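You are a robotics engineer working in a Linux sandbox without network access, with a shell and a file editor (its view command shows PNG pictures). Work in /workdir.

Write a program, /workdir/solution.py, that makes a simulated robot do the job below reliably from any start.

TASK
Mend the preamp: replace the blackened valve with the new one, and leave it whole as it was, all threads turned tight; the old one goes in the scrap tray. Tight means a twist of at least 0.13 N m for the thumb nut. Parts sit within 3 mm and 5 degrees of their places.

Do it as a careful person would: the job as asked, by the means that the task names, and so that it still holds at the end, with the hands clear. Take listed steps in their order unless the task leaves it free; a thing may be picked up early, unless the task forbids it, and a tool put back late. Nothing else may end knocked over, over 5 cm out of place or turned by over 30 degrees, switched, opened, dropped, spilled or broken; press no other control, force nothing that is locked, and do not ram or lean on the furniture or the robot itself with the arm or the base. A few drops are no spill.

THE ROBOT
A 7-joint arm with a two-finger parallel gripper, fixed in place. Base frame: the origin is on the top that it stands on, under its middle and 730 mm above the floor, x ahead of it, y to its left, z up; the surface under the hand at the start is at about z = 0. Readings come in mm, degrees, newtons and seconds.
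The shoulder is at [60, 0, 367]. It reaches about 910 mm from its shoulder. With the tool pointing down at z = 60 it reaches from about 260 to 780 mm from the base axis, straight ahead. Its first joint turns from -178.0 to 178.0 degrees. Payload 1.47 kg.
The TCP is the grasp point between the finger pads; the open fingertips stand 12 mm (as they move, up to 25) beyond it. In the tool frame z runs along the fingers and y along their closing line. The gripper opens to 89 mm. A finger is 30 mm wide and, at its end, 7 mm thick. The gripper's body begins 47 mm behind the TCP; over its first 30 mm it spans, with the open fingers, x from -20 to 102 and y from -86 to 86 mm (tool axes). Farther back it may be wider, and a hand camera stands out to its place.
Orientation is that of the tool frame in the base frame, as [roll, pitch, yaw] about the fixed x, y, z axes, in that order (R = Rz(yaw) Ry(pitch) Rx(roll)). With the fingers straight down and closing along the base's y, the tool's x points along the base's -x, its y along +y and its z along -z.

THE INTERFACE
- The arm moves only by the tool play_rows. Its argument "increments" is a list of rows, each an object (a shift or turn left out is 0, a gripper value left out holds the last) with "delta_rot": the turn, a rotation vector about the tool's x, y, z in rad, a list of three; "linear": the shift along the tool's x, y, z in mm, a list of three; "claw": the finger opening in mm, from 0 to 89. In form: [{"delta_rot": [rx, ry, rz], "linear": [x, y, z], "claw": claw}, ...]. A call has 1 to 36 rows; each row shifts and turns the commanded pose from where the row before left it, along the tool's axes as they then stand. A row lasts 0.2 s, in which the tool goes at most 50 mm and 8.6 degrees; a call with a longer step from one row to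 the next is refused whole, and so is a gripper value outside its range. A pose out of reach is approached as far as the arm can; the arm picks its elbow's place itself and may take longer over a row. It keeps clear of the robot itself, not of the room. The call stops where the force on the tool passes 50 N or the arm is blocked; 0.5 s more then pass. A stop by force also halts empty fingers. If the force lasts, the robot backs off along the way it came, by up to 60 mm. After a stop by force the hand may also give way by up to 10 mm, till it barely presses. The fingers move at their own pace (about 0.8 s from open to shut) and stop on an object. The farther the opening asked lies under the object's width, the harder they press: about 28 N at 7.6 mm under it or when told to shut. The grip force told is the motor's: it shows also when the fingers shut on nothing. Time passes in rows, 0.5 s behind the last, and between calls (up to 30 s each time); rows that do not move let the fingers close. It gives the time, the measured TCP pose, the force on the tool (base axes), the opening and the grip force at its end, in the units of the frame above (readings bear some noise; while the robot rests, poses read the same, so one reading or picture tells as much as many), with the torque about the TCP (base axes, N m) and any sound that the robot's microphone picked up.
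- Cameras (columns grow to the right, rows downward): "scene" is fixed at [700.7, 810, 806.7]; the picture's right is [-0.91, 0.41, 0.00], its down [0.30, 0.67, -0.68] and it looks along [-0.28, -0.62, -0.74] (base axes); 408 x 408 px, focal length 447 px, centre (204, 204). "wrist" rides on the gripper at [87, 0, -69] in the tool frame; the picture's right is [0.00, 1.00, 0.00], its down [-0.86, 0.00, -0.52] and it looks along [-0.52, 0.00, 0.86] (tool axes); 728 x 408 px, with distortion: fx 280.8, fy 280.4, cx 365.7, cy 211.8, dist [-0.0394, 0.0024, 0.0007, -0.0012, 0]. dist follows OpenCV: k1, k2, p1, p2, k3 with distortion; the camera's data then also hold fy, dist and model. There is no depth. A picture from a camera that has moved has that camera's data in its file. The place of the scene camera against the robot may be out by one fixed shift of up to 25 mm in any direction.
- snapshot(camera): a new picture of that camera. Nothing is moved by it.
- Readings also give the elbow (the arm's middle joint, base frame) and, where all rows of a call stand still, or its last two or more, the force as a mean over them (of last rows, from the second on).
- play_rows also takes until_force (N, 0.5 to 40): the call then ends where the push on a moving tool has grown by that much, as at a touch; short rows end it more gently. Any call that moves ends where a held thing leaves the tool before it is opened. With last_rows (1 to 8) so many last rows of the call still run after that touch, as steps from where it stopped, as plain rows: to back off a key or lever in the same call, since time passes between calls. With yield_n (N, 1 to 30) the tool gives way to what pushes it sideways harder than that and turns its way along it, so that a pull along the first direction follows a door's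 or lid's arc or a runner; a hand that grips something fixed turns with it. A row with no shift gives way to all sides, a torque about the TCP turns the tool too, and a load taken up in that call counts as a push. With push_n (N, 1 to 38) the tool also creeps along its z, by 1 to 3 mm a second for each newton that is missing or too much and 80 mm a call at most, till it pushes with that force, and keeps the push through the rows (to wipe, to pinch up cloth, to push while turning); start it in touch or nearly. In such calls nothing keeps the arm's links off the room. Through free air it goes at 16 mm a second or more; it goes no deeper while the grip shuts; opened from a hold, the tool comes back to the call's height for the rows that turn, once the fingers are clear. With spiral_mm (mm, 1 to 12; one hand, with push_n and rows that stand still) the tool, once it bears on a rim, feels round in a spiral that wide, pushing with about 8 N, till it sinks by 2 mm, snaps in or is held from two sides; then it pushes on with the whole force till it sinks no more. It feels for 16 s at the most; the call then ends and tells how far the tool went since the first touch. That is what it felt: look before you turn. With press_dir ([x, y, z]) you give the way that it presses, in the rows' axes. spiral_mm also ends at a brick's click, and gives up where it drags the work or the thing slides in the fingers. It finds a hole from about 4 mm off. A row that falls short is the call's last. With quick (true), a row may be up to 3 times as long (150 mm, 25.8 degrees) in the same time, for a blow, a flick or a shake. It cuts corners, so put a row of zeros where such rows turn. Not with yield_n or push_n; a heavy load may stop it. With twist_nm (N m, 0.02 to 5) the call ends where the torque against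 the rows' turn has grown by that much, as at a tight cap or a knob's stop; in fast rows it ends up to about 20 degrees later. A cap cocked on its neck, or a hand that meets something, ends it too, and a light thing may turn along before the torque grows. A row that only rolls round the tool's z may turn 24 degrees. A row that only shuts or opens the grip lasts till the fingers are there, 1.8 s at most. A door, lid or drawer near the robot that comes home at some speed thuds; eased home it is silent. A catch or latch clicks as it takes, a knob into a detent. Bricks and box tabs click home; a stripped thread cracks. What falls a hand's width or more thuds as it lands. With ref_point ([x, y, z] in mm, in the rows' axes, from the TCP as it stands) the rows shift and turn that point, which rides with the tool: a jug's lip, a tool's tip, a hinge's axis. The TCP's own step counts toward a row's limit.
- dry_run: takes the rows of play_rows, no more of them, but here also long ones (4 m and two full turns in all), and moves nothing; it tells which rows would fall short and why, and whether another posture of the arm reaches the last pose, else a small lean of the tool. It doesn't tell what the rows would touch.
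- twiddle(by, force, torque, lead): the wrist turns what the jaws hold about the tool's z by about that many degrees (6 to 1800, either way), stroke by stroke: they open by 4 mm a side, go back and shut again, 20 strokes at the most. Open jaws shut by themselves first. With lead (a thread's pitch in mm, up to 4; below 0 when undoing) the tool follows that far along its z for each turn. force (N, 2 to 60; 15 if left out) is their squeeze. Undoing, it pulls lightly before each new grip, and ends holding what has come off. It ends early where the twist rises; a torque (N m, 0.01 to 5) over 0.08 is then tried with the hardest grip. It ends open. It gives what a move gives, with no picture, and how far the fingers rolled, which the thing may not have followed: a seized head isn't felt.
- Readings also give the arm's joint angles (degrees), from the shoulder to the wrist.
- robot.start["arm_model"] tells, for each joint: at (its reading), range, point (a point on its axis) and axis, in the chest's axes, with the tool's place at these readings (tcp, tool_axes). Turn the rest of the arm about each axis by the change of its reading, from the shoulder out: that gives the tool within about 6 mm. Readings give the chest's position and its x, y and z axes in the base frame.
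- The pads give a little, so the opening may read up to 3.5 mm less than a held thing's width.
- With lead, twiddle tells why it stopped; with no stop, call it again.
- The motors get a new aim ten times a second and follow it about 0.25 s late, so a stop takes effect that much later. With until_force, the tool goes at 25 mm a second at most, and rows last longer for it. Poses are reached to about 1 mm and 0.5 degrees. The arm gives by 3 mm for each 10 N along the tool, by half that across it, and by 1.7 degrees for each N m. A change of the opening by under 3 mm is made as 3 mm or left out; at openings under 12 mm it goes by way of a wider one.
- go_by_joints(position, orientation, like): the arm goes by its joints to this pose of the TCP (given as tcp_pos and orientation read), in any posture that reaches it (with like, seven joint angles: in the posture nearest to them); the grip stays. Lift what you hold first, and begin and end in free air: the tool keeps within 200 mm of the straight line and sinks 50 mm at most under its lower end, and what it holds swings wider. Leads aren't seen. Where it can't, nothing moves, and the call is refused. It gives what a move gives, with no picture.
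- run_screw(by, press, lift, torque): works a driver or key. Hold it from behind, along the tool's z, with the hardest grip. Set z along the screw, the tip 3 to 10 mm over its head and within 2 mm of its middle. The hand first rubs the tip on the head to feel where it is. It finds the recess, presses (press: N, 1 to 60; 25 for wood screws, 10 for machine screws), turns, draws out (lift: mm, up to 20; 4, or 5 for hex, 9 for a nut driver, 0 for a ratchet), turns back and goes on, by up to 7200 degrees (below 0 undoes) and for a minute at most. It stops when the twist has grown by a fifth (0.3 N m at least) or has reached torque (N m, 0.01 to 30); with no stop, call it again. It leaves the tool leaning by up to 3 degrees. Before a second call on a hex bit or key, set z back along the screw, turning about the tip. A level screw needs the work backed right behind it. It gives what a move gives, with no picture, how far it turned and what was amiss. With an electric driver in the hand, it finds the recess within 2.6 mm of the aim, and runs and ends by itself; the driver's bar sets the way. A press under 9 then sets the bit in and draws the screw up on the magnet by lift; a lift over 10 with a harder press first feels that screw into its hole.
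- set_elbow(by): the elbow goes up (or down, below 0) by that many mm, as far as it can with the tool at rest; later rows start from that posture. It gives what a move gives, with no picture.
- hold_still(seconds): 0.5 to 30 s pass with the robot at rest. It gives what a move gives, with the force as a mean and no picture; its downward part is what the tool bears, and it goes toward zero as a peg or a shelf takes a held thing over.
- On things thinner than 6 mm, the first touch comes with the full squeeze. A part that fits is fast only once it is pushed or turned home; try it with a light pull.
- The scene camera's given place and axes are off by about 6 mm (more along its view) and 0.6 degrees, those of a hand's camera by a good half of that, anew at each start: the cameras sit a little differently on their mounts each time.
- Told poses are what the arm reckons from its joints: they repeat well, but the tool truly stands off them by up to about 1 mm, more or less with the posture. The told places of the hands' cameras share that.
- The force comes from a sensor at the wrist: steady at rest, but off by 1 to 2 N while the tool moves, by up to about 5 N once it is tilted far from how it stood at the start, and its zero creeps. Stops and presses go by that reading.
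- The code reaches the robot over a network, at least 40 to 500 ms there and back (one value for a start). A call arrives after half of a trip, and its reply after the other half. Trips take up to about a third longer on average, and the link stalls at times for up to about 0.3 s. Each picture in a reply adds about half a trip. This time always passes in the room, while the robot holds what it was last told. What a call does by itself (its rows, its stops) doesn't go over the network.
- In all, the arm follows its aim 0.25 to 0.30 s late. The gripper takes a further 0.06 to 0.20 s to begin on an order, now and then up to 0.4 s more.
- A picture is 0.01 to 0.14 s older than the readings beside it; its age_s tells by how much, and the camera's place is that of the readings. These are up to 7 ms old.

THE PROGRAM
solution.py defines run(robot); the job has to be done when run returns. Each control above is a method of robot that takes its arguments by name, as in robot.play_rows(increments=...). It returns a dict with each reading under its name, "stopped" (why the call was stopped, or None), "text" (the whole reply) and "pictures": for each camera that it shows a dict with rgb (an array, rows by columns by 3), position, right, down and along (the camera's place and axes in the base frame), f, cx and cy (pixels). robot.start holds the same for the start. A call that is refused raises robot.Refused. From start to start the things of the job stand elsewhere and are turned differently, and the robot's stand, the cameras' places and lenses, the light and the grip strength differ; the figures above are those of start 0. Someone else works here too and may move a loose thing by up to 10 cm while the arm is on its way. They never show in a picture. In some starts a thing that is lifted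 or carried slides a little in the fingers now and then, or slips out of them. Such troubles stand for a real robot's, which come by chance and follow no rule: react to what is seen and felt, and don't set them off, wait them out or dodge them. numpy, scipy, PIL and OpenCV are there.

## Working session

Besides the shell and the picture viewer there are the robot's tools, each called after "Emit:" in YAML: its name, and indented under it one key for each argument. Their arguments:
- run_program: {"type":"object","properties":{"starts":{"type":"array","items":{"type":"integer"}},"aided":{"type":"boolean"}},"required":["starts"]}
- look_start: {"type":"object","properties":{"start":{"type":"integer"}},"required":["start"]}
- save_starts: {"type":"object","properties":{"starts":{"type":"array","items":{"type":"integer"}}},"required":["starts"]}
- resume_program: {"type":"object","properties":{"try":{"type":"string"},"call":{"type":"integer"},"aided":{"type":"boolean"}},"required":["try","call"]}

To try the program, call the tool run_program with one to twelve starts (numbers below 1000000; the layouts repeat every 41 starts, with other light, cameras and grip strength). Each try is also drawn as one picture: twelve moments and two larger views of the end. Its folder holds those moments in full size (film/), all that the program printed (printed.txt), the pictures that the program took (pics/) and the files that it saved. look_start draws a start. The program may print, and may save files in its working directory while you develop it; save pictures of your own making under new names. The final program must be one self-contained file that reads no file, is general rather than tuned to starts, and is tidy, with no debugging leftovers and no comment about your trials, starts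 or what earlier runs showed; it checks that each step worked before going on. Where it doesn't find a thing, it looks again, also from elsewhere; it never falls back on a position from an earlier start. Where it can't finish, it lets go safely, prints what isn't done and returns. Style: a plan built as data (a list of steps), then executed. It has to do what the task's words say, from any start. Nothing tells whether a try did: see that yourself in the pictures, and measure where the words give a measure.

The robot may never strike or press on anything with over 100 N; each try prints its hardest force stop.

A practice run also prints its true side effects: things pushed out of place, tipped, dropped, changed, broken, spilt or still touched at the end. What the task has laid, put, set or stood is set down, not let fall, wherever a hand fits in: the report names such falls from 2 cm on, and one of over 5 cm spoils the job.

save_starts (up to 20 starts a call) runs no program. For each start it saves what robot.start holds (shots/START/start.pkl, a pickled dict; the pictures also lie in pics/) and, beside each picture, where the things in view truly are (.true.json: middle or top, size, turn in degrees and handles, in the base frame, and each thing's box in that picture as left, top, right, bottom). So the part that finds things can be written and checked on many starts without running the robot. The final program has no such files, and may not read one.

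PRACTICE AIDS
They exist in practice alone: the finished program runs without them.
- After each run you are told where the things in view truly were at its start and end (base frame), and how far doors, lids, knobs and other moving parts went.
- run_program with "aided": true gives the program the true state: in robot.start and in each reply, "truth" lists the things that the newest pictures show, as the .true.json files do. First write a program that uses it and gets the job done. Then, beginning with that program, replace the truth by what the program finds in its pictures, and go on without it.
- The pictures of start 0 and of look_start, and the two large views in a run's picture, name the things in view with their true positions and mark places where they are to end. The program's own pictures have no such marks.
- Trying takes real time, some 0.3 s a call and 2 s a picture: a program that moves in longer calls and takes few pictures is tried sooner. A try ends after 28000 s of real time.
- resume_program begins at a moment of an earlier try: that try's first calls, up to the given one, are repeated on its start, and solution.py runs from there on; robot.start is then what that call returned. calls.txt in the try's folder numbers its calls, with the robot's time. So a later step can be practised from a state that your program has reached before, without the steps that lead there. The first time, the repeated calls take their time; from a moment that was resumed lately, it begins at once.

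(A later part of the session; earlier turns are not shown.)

Emit:
run_program:
  starts: [229,230,231,232,233,234,235,236,237,238,239,240]
  aided: false

```text
start 229: the program ran to its end; ended at 917 s after 490 calls; force stops 0; side effects: none; picture: runs/057_start229/film.png
truly, at the start (base frame, mm): valve preamp middle [605.0, 379.0, 58.0], turned -92.0 degrees; valve guard middle [587.0, 380.0, 100.0], turned -92.0 degrees; valve middle [589.0, 410.0, 61.0], turned -92.0 degrees; valve middle [687.0, 121.0, 15.0], turned -16.0 degrees; thumb nut middle [591.0, 462.0, 112.0], turned -92.0 degrees; thumb nut middle [584.0, 298.0, 112.0], turned -92.0 degrees; blackened valve middle [586.0, 350.0, 61.0], turned -92.0 degrees; scrap tray top [477.0, 100.0, 4.0], turned 76.0 degrees; noise module middle [460.0, -73.0, 26.0], turned -138.0 degrees; scrap tray middle [477.0, 100.0, 13.0], turned 76.0 degrees; modular synth case middle [281.0, -139.0, 22.0], turned -135.0 degrees; preamp leaflet middle [754.0, -49.0, 133.0], turned -131.0 degrees; modular synth leaflet middle [441.0, -384.0, 133.0], turned -135.0 degrees
truly, at the end (base frame, mm): valve preamp middle [605.0, 379.0, 58.0], turned -92.0 degrees; valve guard middle [587.0, 380.0, 100.0], turned -92.0 degrees; valve middle [589.0, 410.0, 61.0], turned -92.0 degrees; valve middle [586.0, 350.0, 61.0], turned -92.0 degrees; thumb nut middle [591.0, 462.0, 112.0], turned -71.0 degrees; thumb nut middle [584.0, 298.0, 112.0], turned 16.0 degrees; blackened valve middle [477.0, 91.0, 19.0], turned 68.0 degrees; scrap tray top [477.0, 100.0, 4.0], turned 76.0 degrees; valve block middle [751.0, 261.0, 10.0], turned -135.0 degrees; scrap tray middle [477.0, 100.0, 13.0],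 turned 76.0 degrees
The preamp is mended.

start 230: the program ran to its end; ended at 905 s after 506 calls; force stops 0; side effects: none; picture: runs/057_start230/film.png
truly, at the start (base frame, mm): valve preamp middle [428.0, 418.0, 58.0], turned -145.0 degrees; valve guard middle [418.0, 432.0, 100.0], turned -145.0 degrees; valve middle [442.0, 449.0, 61.0], turned -145.0 degrees; valve middle [752.0, 270.0, 15.0], turned -89.0 degrees; thumb nut middle [485.0, 479.0, 112.0], turned -146.0 degrees; thumb nut middle [350.0, 386.0, 112.0], turned -146.0 degrees; blackened valve middle [393.0, 415.0, 61.0], turned -145.0 degrees; scrap tray top [326.0, 142.0, 4.0], turned -159.0 degrees; scrap tray middle [326.0, 142.0, 13.0], turned -159.0 degrees
truly, at the end (base frame, mm): valve preamp middle [428.0, 417.0, 58.0], turned -145.0 degrees; valve guard middle [418.0, 433.0, 100.0], turned -146.0 degrees; valve middle [442.0, 449.0, 61.0], turned -145.0 degrees; valve middle [393.0, 415.0, 62.0], turned -145.0 degrees; thumb nut middle [485.0, 479.0, 112.0], turned 133.0 degrees; thumb nut middle [350.0, 386.0, 112.0], turned -5.0 degrees; blackened valve middle [324.0, 143.0, 19.0], turned -144.0 degrees; scrap tray top [326.0, 142.0, 4.0], turned -159.0 degrees; valve block middle [645.0, 296.0, 10.0], turned -135.0 degrees; scrap tray middle [326.0, 142.0, 13.0], turned -159.0 degrees
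The preamp is mended.

start 231: the program ran to its end; ended at 873 s after 513 calls; force stops 0; side effects: none; picture: runs/057_start231/film.png
truly, at the start (base frame, mm): valve preamp middle [437.0, 270.0, 58.0], turned -120.0 degrees; valve guard middle [422.0, 279.0, 100.0], turned -120.0 degrees; valve middle [437.0, 305.0, 61.0], turned -120.0 degrees; valve middle [625.0, 414.0, 15.0], turned -9.0 degrees; thumb nut middle [463.0, 350.0, 112.0], turned -120.0 degrees; thumb nut middle [380.0, 208.0, 112.0], turned -120.0 degrees; blackened valve middle [407.0, 253.0, 61.0], turned -120.0 degrees; scrap tray top [561.0, 149.0, 4.0], turned -36.0 degrees; preamp leaflet middle [663.0, -2.0, 133.0], turned -132.0 degrees; noise module middle [354.0, -38.0, 26.0], turned -138.0 degrees; modular synth leaflet middle [335.0, -349.0, 133.0], turned -135.0 degrees; modular synth case middle [175.0, -104.0, 22.0], turned -135.0 degrees; scrap tray middle [561.0, 149.0, 13.0], turned -36.0 degrees
truly, at the end (base frame, mm): valve preamp middle [436.0, 270.0, 58.0], turned -121.0 degrees; valve guard middle [421.0, 280.0, 100.0], turned -121.0 degrees; valve middle [436.0, 305.0, 61.0], turned -121.0 degrees; valve middle [406.0, 253.0, 61.0], turned -121.0 degrees; thumb nut middle [463.0, 350.0, 112.0], turned 11.0 degrees; thumb nut middle [379.0, 208.0, 112.0], turned 128.0 degrees; blackened valve middle [561.0, 140.0, 19.0], turned 140.0 degrees; scrap tray top [561.0, 149.0, 4.0], turned -36.0 degrees; scrap tray middle [561.0, 149.0, 13.0], turned -36.0 degrees; valve block middle [645.0, 296.0, 10.0], turned -135.0 degrees; preamp leaflet middle [663.0, -2.0, 133.0], turned -132.0 degrees; noise module middle [354.0, -38.0, 26.0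], turned -138.0 degrees
The preamp is mended.

start 232: the program ran to its end; ended at 893 s after 493 calls; force stops 0; side effects: none; picture: runs/057_start232/film.png
truly, at the start (base frame, mm): valve preamp middle [551.0, 155.0, 58.0], turned -157.0 degrees; valve guard middle [544.0, 171.0, 100.0], turned -157.0 degrees; valve middle [571.0, 183.0, 61.0], turned -157.0 degrees; valve middle [398.0, 299.0, 15.0], turned -160.0 degrees; thumb nut middle [619.0, 204.0, 112.0], turned -157.0 degrees; thumb nut middle [468.0, 139.0, 112.0], turned -157.0 degrees; blackened valve middle [516.0, 160.0, 61.0], turned -157.0 degrees; scrap tray top [460.0, 0.0, 4.0], turned -135.0 degrees; noise module middle [389.0, -73.0, 26.0], turned -138.0 degrees; modular synth case middle [210.0, -139.0, 22.0], turned -135.0 degrees; modular synth leaflet middle [370.0, -384.0, 133.0], turned -135.0 degrees; scrap tray middle [460.0, 0.0, 13.0], turned -135.0 degrees; screw block middle [104.0, -351.0, 8.0], turned -135.0 degrees; preamp leaflet middle [674.0, -51.0, 133.0], turned -136.0 degrees
truly, at the end (base frame, mm): valve preamp middle [550.0, 156.0, 58.0], turned -157.0 degrees; valve guard middle [543.0, 173.0, 100.0], turned -157.0 degrees; valve middle [570.0, 184.0, 61.0], turned -157.0 degrees; valve middle [516.0, 160.0, 61.0], turned -157.0 degrees; thumb nut middle [618.0, 205.0, 112.0], turned -154.0 degrees; thumb nut middle [468.0, 139.0, 112.0], turned -56.0 degrees; blackened valve middle [460.0, 0.0, 19.0], turned 67.0 degrees; scrap tray top [460.0, 0.0, 4.0], turned -135.0 degrees; preamp leaflet middle [674.0, -51.0, 133.0], turned -136.0 degrees; valve block middle [680.0, 260.0, 10.0], turned -135.0 degrees; scrap tray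 middle [460.0, 0.0, 13.0], turned -135.0 degrees; noise module middle [389.0, -73.0, 26.0], turned -138.0 degrees
The preamp is mended.

start 233: the program ran to its end; ended at 933 s after 604 calls; force stops 0; side effects: none; picture: runs/057_start233/film.png
truly, at the start (base frame, mm): valve preamp middle [464.0, 401.0, 58.0], turned -157.0 degrees; valve guard middle [457.0, 418.0, 100.0], turned -157.0 degrees; valve middle [485.0, 430.0, 61.0], turned -157.0 degrees; valve middle [824.0, 314.0, 15.0], turned -169.0 degrees; thumb nut middle [533.0, 450.0, 112.0], turned -157.0 degrees; thumb nut middle [381.0, 386.0, 112.0], turned -157.0 degrees; blackened valve middle [429.0, 406.0, 61.0], turned -157.0 degrees; scrap tray top [639.0, 164.0, 4.0], turned 120.0 degrees
truly, at the end (base frame, mm): valve preamp middle [464.0, 401.0, 58.0], turned -157.0 degrees; valve guard middle [458.0, 418.0, 100.0], turned -158.0 degrees; valve middle [485.0, 429.0, 61.0], turned -157.0 degrees; valve middle [429.0, 406.0, 61.0], turned -157.0 degrees; thumb nut middle [533.0, 449.0, 112.0], turned 164.0 degrees; thumb nut middle [381.0, 386.0, 112.0], turned -26.0 degrees; blackened valve middle [646.0, 164.0, 19.0], turned -72.0 degrees; scrap tray top [639.0, 164.0, 4.0], turned 120.0 degrees; valve block middle [715.0, 296.0, 10.0], turned -135.0 degrees; scrap tray middle [639.0, 164.0, 13.0], turned 120.0 degrees
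The preamp is mended.

start 234: the program ran to its end; ended at 937 s after 514 calls; force stops 0; side effects: none; picture: runs/057_start234/film.png
truly, at the start (base frame, mm): valve preamp middle [557.0, 337.0, 58.0], turned -125.0 degrees; valve guard middle [543.0, 347.0, 100.0], turned -125.0 degrees; valve middle [560.0, 372.0, 61.0], turned -125.0 degrees; valve middle [760.0, 306.0, 15.0], turned -169.0 degrees; thumb nut middle [590.0, 415.0, 112.0], turned -125.0 degrees; thumb nut middle [496.0, 280.0, 112.0], turned -125.0 degrees; blackened valve middle [525.0, 323.0, 61.0], turned -125.0 degrees; scrap tray top [601.0, 142.0, 4.0], turned -135.0 degrees; noise module middle [530.0, 68.0, 26.0], turned -138.0 degrees; modular synth case middle [351.0, 2.0, 22.0], turned -135.0 degrees; scrap tray middle [601.0, 142.0, 13.0], turned -135.0 degrees; modular synth leaflet middle [512.0, -243.0, 133.0], turned -135.0 degrees; preamp leaflet middle [836.0, 101.0, 133.0], turned -134.0 degrees
truly, at the end (base frame, mm): valve preamp middle [557.0, 337.0, 58.0], turned -125.0 degrees; valve guard middle [543.0, 347.0, 100.0], turned -125.0 degrees; valve middle [560.0, 372.0, 61.0], turned -125.0 degrees; valve middle [525.0, 324.0, 62.0], turned -125.0 degrees; thumb nut middle [589.0, 414.0, 112.0], turned -85.0 degrees; thumb nut middle [496.0, 280.0, 112.0], turned -114.0 degrees; blackened valve middle [603.0, 132.0, 19.0], turned 39.0 degrees; scrap tray top [601.0, 142.0, 4.0], turned -135.0 degrees; scrap tray middle [601.0, 142.0, 13.0], turned -135.0 degrees; noise module middle [530.0, 68.0, 26.0], turned -138.0 degrees; valve block middle [821.0, 402.0, 10.0], turned -135.0 degrees; preamp leaflet middle [836.0, 101.0,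 133.0], turned -134.0 degrees
The preamp is mended.

start 235: the program ran to its end; ended at 988 s after 500 calls; force stops 0; side effects: none; picture: runs/057_start235/film.png
truly, at the start (base frame, mm): valve preamp middle [421.0, 170.0, 58.0], turned -155.0 degrees; valve guard middle [413.0, 187.0, 100.0], turned -155.0 degrees; valve middle [440.0, 199.0, 61.0], turned -155.0 degrees; valve middle [845.0, 188.0, 15.0], turned 92.0 degrees; thumb nut middle [487.0, 221.0, 112.0], turned -155.0 degrees; thumb nut middle [339.0, 152.0, 112.0], turned -155.0 degrees; blackened valve middle [386.0, 174.0, 61.0], turned -155.0 degrees; scrap tray top [635.0, 128.0, 4.0], turned 121.0 degrees; noise module middle [424.0, -109.0, 26.0], turned -138.0 degrees; scrap tray middle [635.0, 128.0, 13.0], turned 121.0 degrees; preamp leaflet middle [706.0, -98.0, 133.0], turned -136.0 degrees
truly, at the end (base frame, mm): valve preamp middle [420.0, 170.0, 58.0], turned -155.0 degrees; valve guard middle [413.0, 187.0, 100.0], turned -155.0 degrees; valve middle [440.0, 200.0, 61.0], turned -155.0 degrees; valve middle [385.0, 174.0, 61.0], turned -155.0 degrees; thumb nut middle [487.0, 222.0, 112.0], turned -164.0 degrees; thumb nut middle [338.0, 152.0, 112.0], turned 29.0 degrees; blackened valve middle [641.0, 130.0, 19.0], turned 131.0 degrees; scrap tray top [635.0, 128.0, 4.0], turned 121.0 degrees; scrap tray middle [635.0, 128.0, 13.0], turned 121.0 degrees; noise module middle [424.0, -109.0, 26.0], turned -138.0 degrees; valve block middle [716.0, 225.0, 10.0], turned -135.0 degrees
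The preamp is mended.

start 236: the program ran to its end; ended at 758 s after 475 calls; force stops 0; side effects: none; picture: runs/057_start236/film.png
truly, at the start (base frame, mm): valve preamp middle [600.0, -137.0, 58.0], turned 163.0 degrees; valve guard middle [605.0, -120.0, 100.0], turned 163.0 degrees; valve middle [634.0, -128.0, 61.0], turned 163.0 degrees; valve middle [600.0, -300.0, 15.0], turned -92.0 degrees; thumb nut middle [683.0, -143.0, 112.0], turned 163.0 degrees; thumb nut middle [526.0, -96.0, 112.0], turned 163.0 degrees; blackened valve middle [576.0, -111.0, 61.0], turned 163.0 degrees; scrap tray top [375.0, -325.0, 4.0], turned 180.0 degrees; scrap tray middle [375.0, -325.0, 13.0], turned 180.0 degrees; noise module middle [273.0, -327.0, 26.0], turned 177.0 degrees; valve block middle [715.0, -297.0, 10.0], turned 180.0 degrees
truly, at the end (base frame, mm): valve preamp middle [600.0, -137.0, 58.0], turned 163.0 degrees; valve guard middle [605.0, -121.0, 100.0], turned 163.0 degrees; valve middle [634.0, -128.0, 61.0], turned 163.0 degrees; valve middle [576.0, -111.0, 61.0], turned 163.0 degrees; thumb nut middle [683.0, -144.0, 112.0], turned 34.0 degrees; thumb nut middle [526.0, -96.0, 112.0], turned -29.0 degrees; blackened valve middle [370.0, -326.0, 19.0], turned -170.0 degrees; scrap tray top [375.0, -325.0, 4.0], turned 180.0 degrees; valve block middle [715.0, -297.0, 10.0], turned 180.0 degrees; scrap tray middle [375.0, -325.0, 13.0], turned 180.0 degrees
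The preamp is mended.

start 237: the program ran to its end; ended at 1053 s after 639 calls; force stops 0; side effects: preamp nut1 on the floor; picture: runs/057_start237/film.png
truly, at the start (base frame, mm): valve preamp middle [580.0, 415.0, 58.0], turned -98.0 degrees; valve guard middle [562.0, 417.0, 100.0], turned -98.0 degrees; valve middle [566.0, 447.0, 61.0], turned -98.0 degrees; valve middle [680.0, 229.0, 15.0], turned -74.0 degrees; thumb nut middle [573.0, 499.0, 112.0], turned -98.0 degrees; thumb nut middle [551.0, 336.0, 112.0], turned -98.0 degrees; blackened valve middle [558.0, 388.0, 61.0], turned -98.0 degrees; scrap tray top [543.0, 163.0, 4.0], turned -2.0 degrees; scrap tray middle [543.0, 163.0, 13.0], turned -2.0 degrees; noise module middle [495.0, 33.0, 26.0], turned -138.0 degrees
truly, at the end (base frame, mm): valve preamp middle [567.0, 412.0, 58.0], turned -98.0 degrees; valve guard middle [549.0, 413.0, 100.0], turned -98.0 degrees; valve middle [553.0, 444.0, 61.0], turned -98.0 degrees; valve middle [545.0, 385.0, 61.0], turned -98.0 degrees; thumb nut middle [450.0, 234.0, 7.0], turned 131.0 degrees; blackened valve middle [551.0, 172.0, 19.0], turned 177.0 degrees; scrap tray top [543.0, 163.0, 4.0], turned -2.0 degrees
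Trying to fit the new valve: the new valve has been turned since its stripe was seen.
Trying to screw on the left thumb nut: the left thumb nut slipped out of the jaws.
Trying to screw on the left thumb nut: the left thumb nut slipped out of the jaws.
Trying to screw on the left thumb nut: can't find the left thumb nut.
Trying to screw on the left thumb nut: can't find the left thumb nut.
Trying to screw on the left thumb nut: can't find the left thumb nut.
Trying to screw on the left thumb nut: can't find the left thumb nut.
Not done: screw on the left thumb nut; screw on the right thumb nut; slide the preamp back; look the work over.

start 238: the program ran to its end; ended at 1015 s after 502 calls; force stops 0; side effects: none; picture: runs/057_start238/film.png
truly, at the start (base frame, mm): valve preamp middle [652.0, 194.0, 58.0], turned 176.0 degrees; valve guard middle [653.0, 212.0, 100.0], turned 176.0 degrees; valve middle [683.0, 210.0, 61.0], turned 176.0 degrees; valve middle [688.0, 384.0, 15.0], turned 26.0 degrees; thumb nut middle [735.0, 207.0, 112.0], turned 176.0 degrees; thumb nut middle [572.0, 218.0, 112.0], turned 176.0 degrees; blackened valve middle [623.0, 214.0, 61.0], turned 176.0 degrees; scrap tray top [566.0, 36.0, 4.0], turned -135.0 degrees; scrap tray middle [566.0, 36.0, 13.0], turned -135.0 degrees; noise module middle [495.0, -38.0, 26.0], turned -138.0 degrees; valve block middle [786.0, 296.0, 10.0], turned -135.0 degrees
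truly, at the end (base frame, mm): valve preamp middle [652.0, 194.0, 58.0], turned 176.0 degrees; valve guard middle [653.0, 212.0, 100.0], turned 176.0 degrees; valve middle [683.0, 210.0, 61.0], turned 176.0 degrees; valve middle [623.0, 214.0, 61.0], turned 176.0 degrees; thumb nut middle [735.0, 207.0, 112.0], turned 90.0 degrees; thumb nut middle [571.0, 218.0, 112.0], turned -37.0 degrees; blackened valve middle [574.0, 28.0, 19.0], turned 93.0 degrees; scrap tray top [566.0, 36.0, 4.0], turned -135.0 degrees; preamp leaflet middle [794.0, -18.0, 133.0], turned -133.0 degrees; valve block middle [786.0, 296.0, 10.0], turned -135.0 degrees; scrap tray middle [566.0, 36.0, 13.0], turned -135.0 degrees; noise module middle [495.0, -38.0, 26.0], turned -138.0 degrees
The preamp is mended.

start 239: the program ran to its end; ended at 927 s after 568 calls; force stops 0; side effects: none; picture: runs/057_start239/film.png
truly, at the start (base frame, mm): valve preamp middle [421.0, 409.0, 58.0], turned -128.0 degrees; valve guard middle [407.0, 420.0, 100.0], turned -128.0 degrees; valve middle [425.0, 443.0, 61.0], turned -128.0 degrees; valve middle [806.0, 288.0, 15.0], turned 59.0 degrees; thumb nut middle [457.0, 484.0, 112.0], turned -128.0 degrees; thumb nut middle [357.0, 355.0, 112.0], turned -128.0 degrees; blackened valve middle [389.0, 396.0, 61.0], turned -128.0 degrees; scrap tray top [412.0, 91.0, 4.0], turned 149.0 degrees; scrap tray middle [412.0, 91.0, 13.0], turned 149.0 degrees; noise module middle [354.0, -38.0, 26.0], turned -138.0 degrees; preamp leaflet middle [665.0, 3.0, 133.0], turned -136.0 degrees
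truly, at the end (base frame, mm): valve preamp middle [421.0, 409.0, 58.0], turned -128.0 degrees; valve guard middle [407.0, 420.0, 100.0], turned -128.0 degrees; valve middle [425.0, 443.0, 61.0], turned -128.0 degrees; valve middle [389.0, 396.0, 62.0], turned -128.0 degrees; thumb nut middle [457.0, 484.0, 112.0], turned -36.0 degrees; thumb nut middle [357.0, 355.0, 112.0], turned -156.0 degrees; blackened valve middle [418.0, 89.0, 19.0], turned 139.0 degrees; scrap tray top [412.0, 91.0, 4.0], turned 149.0 degrees; valve block middle [645.0, 296.0, 10.0], turned -135.0 degrees
Trying to put the guard back: the guard slipped out of the jaws.
The preamp is mended.

start 240: the program ran to its end; ended at 1030 s after 561 calls; force stops 0; side effects: none; picture: runs/057_start240/film.png
truly, at the start (base frame, mm): valve preamp middle [49.0, 596.0, 58.0], turned -98.0 degrees; valve guard middle [31.0, 599.0, 100.0], turned -98.0 degrees; valve middle [35.0, 628.0, 61.0], turned -98.0 degrees; valve middle [212.0, 618.0, 15.0], turned 99.0 degrees; thumb nut middle [43.0, 680.0, 112.0], turned -98.0 degrees; thumb nut middle [19.0, 518.0, 112.0], turned -98.0 degrees; blackened valve middle [26.0, 569.0, 61.0], turned -98.0 degrees; scrap tray top [239.0, 379.0, 4.0], turned 179.0 degrees; preamp leaflet middle [483.0, 545.0, 133.0], turned -93.0 degrees; scrap tray middle [239.0, 379.0, 13.0], turned 179.0 degrees; noise module middle [327.0, 273.0, 26.0], turned -93.0 degrees
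truly, at the end (base frame, mm): valve preamp middle [49.0, 596.0, 58.0], turned -99.0 degrees; valve guard middle [31.0, 599.0, 100.0], turned -99.0 degrees; valve middle [35.0, 629.0, 61.0], turned -99.0 degrees; valve middle [26.0, 569.0, 61.0], turned -99.0 degrees; thumb nut middle [43.0, 680.0, 112.0], turned -38.0 degrees; thumb nut middle [19.0, 518.0, 112.0], turned 71.0 degrees; blackened valve middle [263.0, 382.0, 19.0], turned 0.0 degrees; scrap tray top [239.0, 379.0, 4.0], turned 179.0 degrees; valve block middle [297.0, 715.0, 10.0], turned -90.0 degrees; scrap tray middle [239.0, 379.0, 13.0], turned 179.0 degrees
Trying to take off the left thumb nut: the left thumb nut slipped out of the jaws.
Trying to take off the right thumb nut: the right thumb nut slipped out of the jaws.
Trying to put the guard back: the guard slipped out of the jaws.
The preamp is mended.
```

View /workdir/runs/057_start237/film.png

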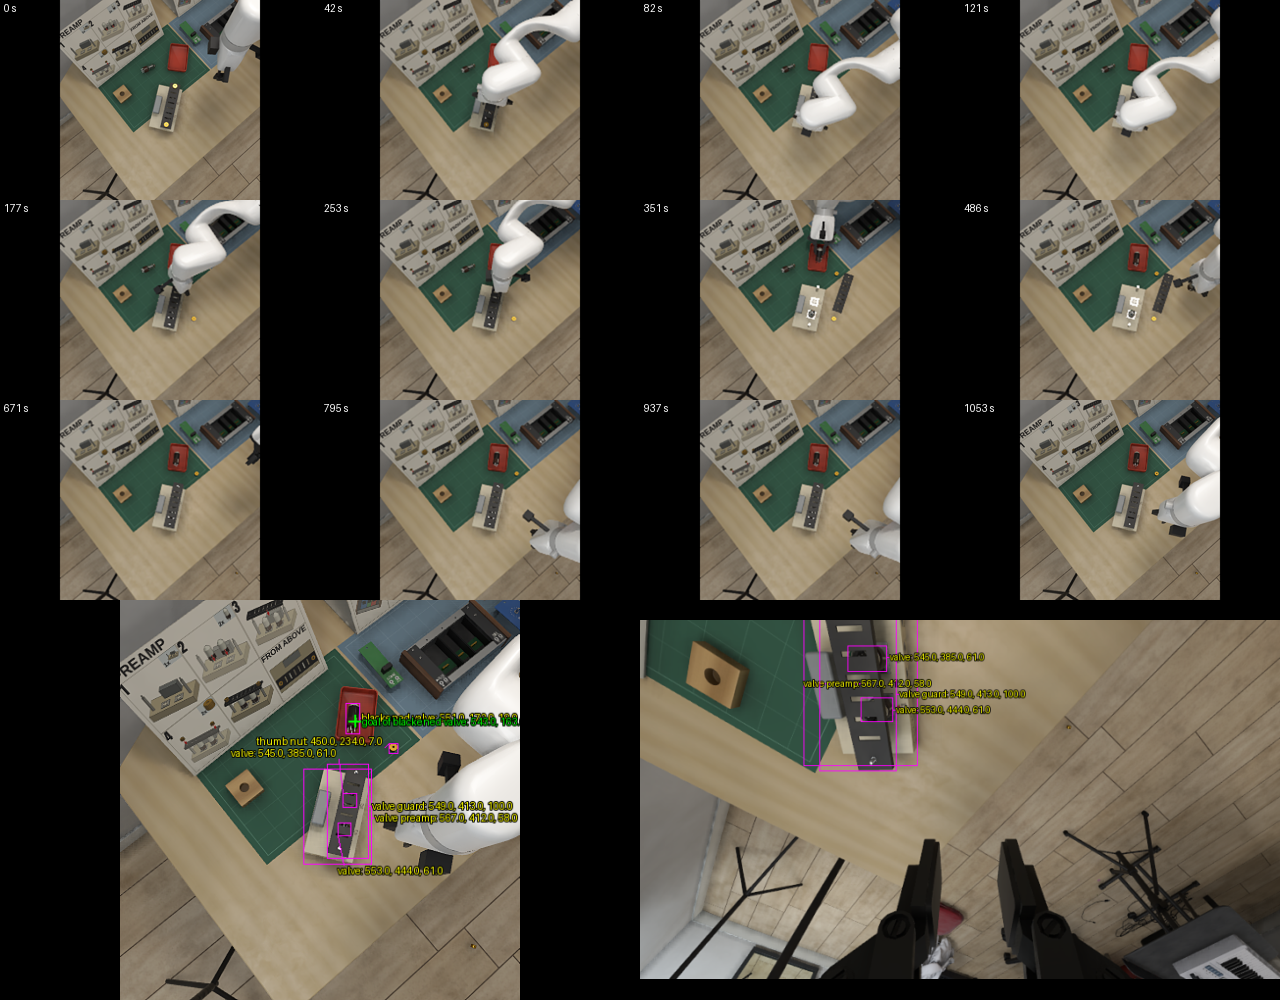

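```bash
cd /workdir && ls runs/057_start237/pics | tail -6; ls runs/057_start237/pics | wc -l; awk '$1>=395' runs/057_start237/calls.txt | cut -c1-110 | head -150 | awk '{printf "%s | ", $0} NR%4==0{print ""}'; cat dev/trace.py
```

```text
686_wrist.json
686_wrist.png
690_wrist.json
690_wrist.png
693_wrist.json
693_wrist.png
246
395 630.6 s snapshot | 396 633.0 s go_by_joints | 397 634.1 s hold_still | 398 634.3 s snapshot | 
399 636.6 s go_by_joints | 400 637.7 s hold_still | 401 637.9 s snapshot | 402 643.3 s go_by_joints | 
403 644.5 s play_rows | 404 650.6 s play_rows | 405 651.7 s hold_still | 406 651.8 s snapshot | 
407 653.9 s play_rows | 408 656.4 s play_rows | 409 657.6 s play_rows | 410 658.7 s play_rows | 
411 660.5 s play_rows | 412 662.5 s play_rows | 413 664.0 s play_rows | 414 666.6 s play_rows | 
415 668.0 s play_rows | 416 671.3 s go_by_joints | 417 672.4 s hold_still | 418 672.5 s snapshot | 
419 674.3 s go_by_joints | 420 675.5 s hold_still | 421 675.5 s snapshot | 422 677.3 s go_by_joints | 
423 678.5 s hold_still | 424 678.6 s snapshot | 425 680.1 s go_by_joints | 426 681.2 s hold_still | 
427 681.3 s snapshot | 428 686.2 s go_by_joints | 429 687.3 s hold_still | 430 687.4 s snapshot | 
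431 691.2 s go_by_joints | 432 692.4 s hold_still | 433 692.5 s snapshot | 434 697.6 s go_by_joints | 
435 698.7 s hold_still | 436 698.8 s snapshot | 437 704.8 s go_by_joints | 438 705.9 s hold_still | 
439 706.0 s snapshot | 440 712.8 s go_by_joints | 441 714.1 s hold_still | 442 714.2 s snapshot | 
443 718.1 s go_by_joints | 444 719.2 s hold_still | 445 719.3 s snapshot | 446 721.6 s go_by_joints | 
447 722.7 s hold_still | 448 722.8 s snapshot | 449 725.2 s go_by_joints | 450 726.4 s hold_still | 
451 726.5 s snapshot | 452 729.6 s go_by_joints | 453 730.7 s hold_still | 454 730.9 s snapshot | 
455 735.0 s go_by_joints | 456 736.1 s hold_still | 457 736.3 s snapshot | 458 740.1 s go_by_joints | 
459 741.2 s hold_still | 460 741.4 s snapshot | 461 746.5 s go_by_joints | 462 747.6 s hold_still | 
463 747.7 s snapshot | 464 753.7 s go_by_joints | 465 754.8 s hold_still | 466 754.9 s snapshot | 
467 761.7 s go_by_joints | 468 762.8 s hold_still | 469 762.9 s snapshot | 470 764.5 s play_rows | 
471 765.7 s play_rows | 472 769.5 s go_by_joints | 473 770.6 s hold_still | 474 770.7 s snapshot | 
475 773.1 s go_by_joints | 476 774.3 s hold_still | 477 774.4 s snapshot | 478 776.8 s go_by_joints | 
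479 777.9 s hold_still | 480 778.0 s snapshot | 481 779.7 s go_by_joints | 482 780.8 s hold_still | 
483 780.9 s snapshot | 484 783.8 s go_by_joints | 485 785.0 s hold_still | 486 785.0 s snapshot | 
487 788.1 s go_by_joints | 488 789.2 s hold_still | 489 789.3 s snapshot | 490 794.6 s go_by_joints | 
491 795.7 s hold_still | 492 795.8 s snapshot | 493 802.6 s go_by_joints | 494 803.7 s hold_still | 
495 803.8 s snapshot | 496 810.6 s go_by_joints | 497 811.7 s hold_still | 498 811.8 s snapshot | 
499 815.9 s go_by_joints | 500 817.0 s hold_still | 501 817.1 s snapshot | 502 818.7 s go_by_joints | 
503 819.8 s hold_still | 504 819.9 s snapshot | 505 821.5 s go_by_joints | 506 822.6 s hold_still | 
507 822.7 s snapshot | 508 825.9 s go_by_joints | 509 827.0 s hold_still | 510 827.1 s snapshot | 
511 830.4 s go_by_joints | 512 831.5 s hold_still | 513 831.6 s snapshot | 514 834.8 s go_by_joints | 
515 835.9 s hold_still | 516 836.0 s snapshot | 517 841.9 s go_by_joints | 518 843.0 s hold_still | 
519 843.1 s snapshot | 520 849.1 s go_by_joints | 521 850.2 s hold_still | 522 850.3 s snapshot | 
523 857.1 s go_by_joints | 524 858.2 s hold_still | 525 858.3 s snapshot | 526 859.7 s play_rows | 
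527 860.9 s play_rows | 528 864.7 s go_by_joints | 529 865.8 s hold_still | 530 865.9 s snapshot | 
531 867.6 s go_by_joints | 532 868.7 s hold_still | 533 868.8 s snapshot | 534 870.5 s go_by_joints | 
535 871.6 s hold_still | 536 871.7 s snapshot | 537 873.2 s go_by_joints | 538 874.3 s hold_still | 
539 874.5 s snapshot | 540 877.2 s go_by_joints | 541 878.3 s hold_still | 542 878.4 s snapshot | 
543 881.5 s go_by_joints | 544 882.6 s hold_still | 

# ---- development trace
import pickle as _pk, time as _tm, traceback as _tb
_LOG=open('trace.txt','w'); _TRUTH=[]; _VIEWS=[]
def L(*a):
    _LOG.write(' '.join(np.array2string(x,precision=2,suppress_small=True) if isinstance(x,np.ndarray) else f'{x:.2f}' if isinstance(x,float) else str(x) for x in a)+'\n'); _LOG.flush()
class _Robot:
    def __init__(s,r): s.r=r; s.start=r.start; s.Refused=r.Refused; s.n=0
    def __getattr__(s,name):
        f=getattr(s.r,name)
        def g(**k):
            s.n+=1
            try: o=f(**k)
            except s.Refused as e:
                L(f'#{s.n} REFUSED',e,{a:np.round(b).tolist() for a,b in k.items() if a!='increments'},'from',s.q); raise
            s.q=o.get('joint angles')
            if o.get('truth'): _TRUTH[:]=o['truth']
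            if name=='snapshot': L(f'#{s.n} look'); return o
            if name=='hold_still': return o
            x=o['text'].split('chest axes')[-1].split('\n')[1:]
            opts={a:b for a,b in k.items() if a not in('increments','position','orientation','like','camera')}
            import sys; fr=sys._getframe(1); st=[]
            while fr and len(st)<12:
                if fr.f_code.co_name not in('play','go','move','call','carry_out','run','g','w','<module>','_run0'): st.append(fr.f_code.co_name)
                if fr.f_code.co_name=='carry_out': break
                fr=fr.f_back
            L(f'#{s.n}',o['t'],'<'.join(st[:3]),opts or '',o['tcp_pos'],'az',round(wrap(o['orientation'][2]),1),'q7',round(o['joint angles'][6]),'F',o['wrist_force'],'Mz',o['moment'][2],*(['tilt',np.degrees(Rotation.from_euler('xyz',o['orientation'],degrees=True).as_matrix()[:2,2]),'M',o['moment'][:2]] if 'push_home' in st else []),'gap',o['finger_gap'],'STOP '+o['stopped'][:110] if o['stopped'] else '',' | '.join(l[:160] for l in x if l and not l.startswith(('mean','picture','stopped'))))
            if o.get('truth'): _TRUTH[:]=o['truth']
            return o
        return g
def _wrap(cls,name,after):
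    f=getattr(cls,name)
    def w(s,*a,**k):
        r=f(s,*a,**k); after(s,r,*a); return r
    setattr(cls,name,w)
def _truth(part):
    p=part.pose((0,0,25)) if 'valve' in part.name else part.pose((0,18,0)) if part.name=='preamp' else part.pose.p
    c=[t for t in _TRUTH if part.name.split()[-1] in t['name'].split()[-1:]]
    if not c: return ''
    t=min(c,key=lambda t:np.linalg.norm(np.array(t.get('centre',t.get('top')))[:2]-p[:2]))
    return f"err {np.round(p[:2]-t.get('centre',t.get('top'))[:2],1)} true z {t.get('centre',t.get('top'))[2]} yaw {t['yaw']} tilt {t.get('tilt')}"
def _seen(s,r,part,*a): L('   seen',part.name,r,*((part.pose.p,part.pose.yaw,_truth(part)) if r else ()))
_wrap(Bench,'spot',_seen); _wrap(Bench,'confirm',_seen)
_wrap(Handler,'check_grasp',lambda s,r,v,*a:L('   grasp',s.bench.grasp.p,np.degrees(Rotation.from_matrix(s.bench.grasp.R).as_euler('xyz')),'vs home',*([s.bench.home(s.bench.held).local((v.tool@s.bench.grasp).p)] if a else [])))
_wrap(Handler,'hold',lambda s,r,*a:L('   hold',s.bench.grasp.p,np.degrees(Rotation.from_matrix(s.bench.grasp.R).as_euler('xyz'))))
def _keep(s,v):
    b=s.bench; _VIEWS.append(dict(n=s.arm.robot.n,told=(v.told.p,v.told.R),mount=v.mount.copy(),tool=(v.tool.p,v.tool.R),gap=s.arm.gap,wood=b.wood,truth=list(_TRUTH),held=b.held and b.held.name,grasp=b.held and (b.grasp.p,b.grasp.R),
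        parts={p.name:(p.fitted,p.pose and (p.pose.p,p.pose.R)) for p in b.parts}))
_wrap(Handler,'look',_keep)
_fit0=fit; _best0=best_fit; _quiet=[0]
def _say(tag,model,pose,r): L('  ',tag,len(model.points),'match',float(r[1]),'moved',r[0].p-pose.p,np.degrees(turn_between(pose.R,r[0].R)))
def fit(views,model,pose,*a,**k):
    r=_fit0(views,model,pose,*a,**k)
    if _quiet[0]: _quiet[0]+=1
    else: _say('fit',model,pose,r)
    return r
def best_fit(views,model,gs,*a,**k):
    _quiet[0]=1; r=_best0(views,model,gs,*a,**k); _say(f'best({_quiet[0]-1})',model,gs[0],r); _quiet[0]=0; return r
_search0=Sight.search
def _search(s,*a,**k):
    r=_search0(s,*a,**k); L('   search',[(round(x[0],2),np.round(x[1].p[:2]).astype(int).tolist()) for x in r]); return r
Sight.search=_search
_sound0=soundness
def soundness(v,p):
    r=_sound0(v,p); L('   sound',r); return r
_stripe0=stripe_angle
def stripe_angle(v,p):
    r=_stripe0(v,p); L('   stripe',r,None if r is None else wrap(r+p.yaw),[(t['yaw']) for t in _TRUTH if t['name']=='valve']); return r
_carry0=carry_out
def carry_out(job,name,*a):
    L('==',name,round(_tm.process_time())); return _carry0(job,name,*a)
_F0=Failed.__init__
def _F(s,m): _F0(s,m); L('   FAILED',m)
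Failed.__init__=_F
_run0=run
def run(robot):
    try: _run0(_Robot(robot))
    finally: _pk.dump(_VIEWS,open('views.pkl','wb'))
_wrap(Job,'height_over_home',lambda s,r,*a:L('   height',float(r)))
```

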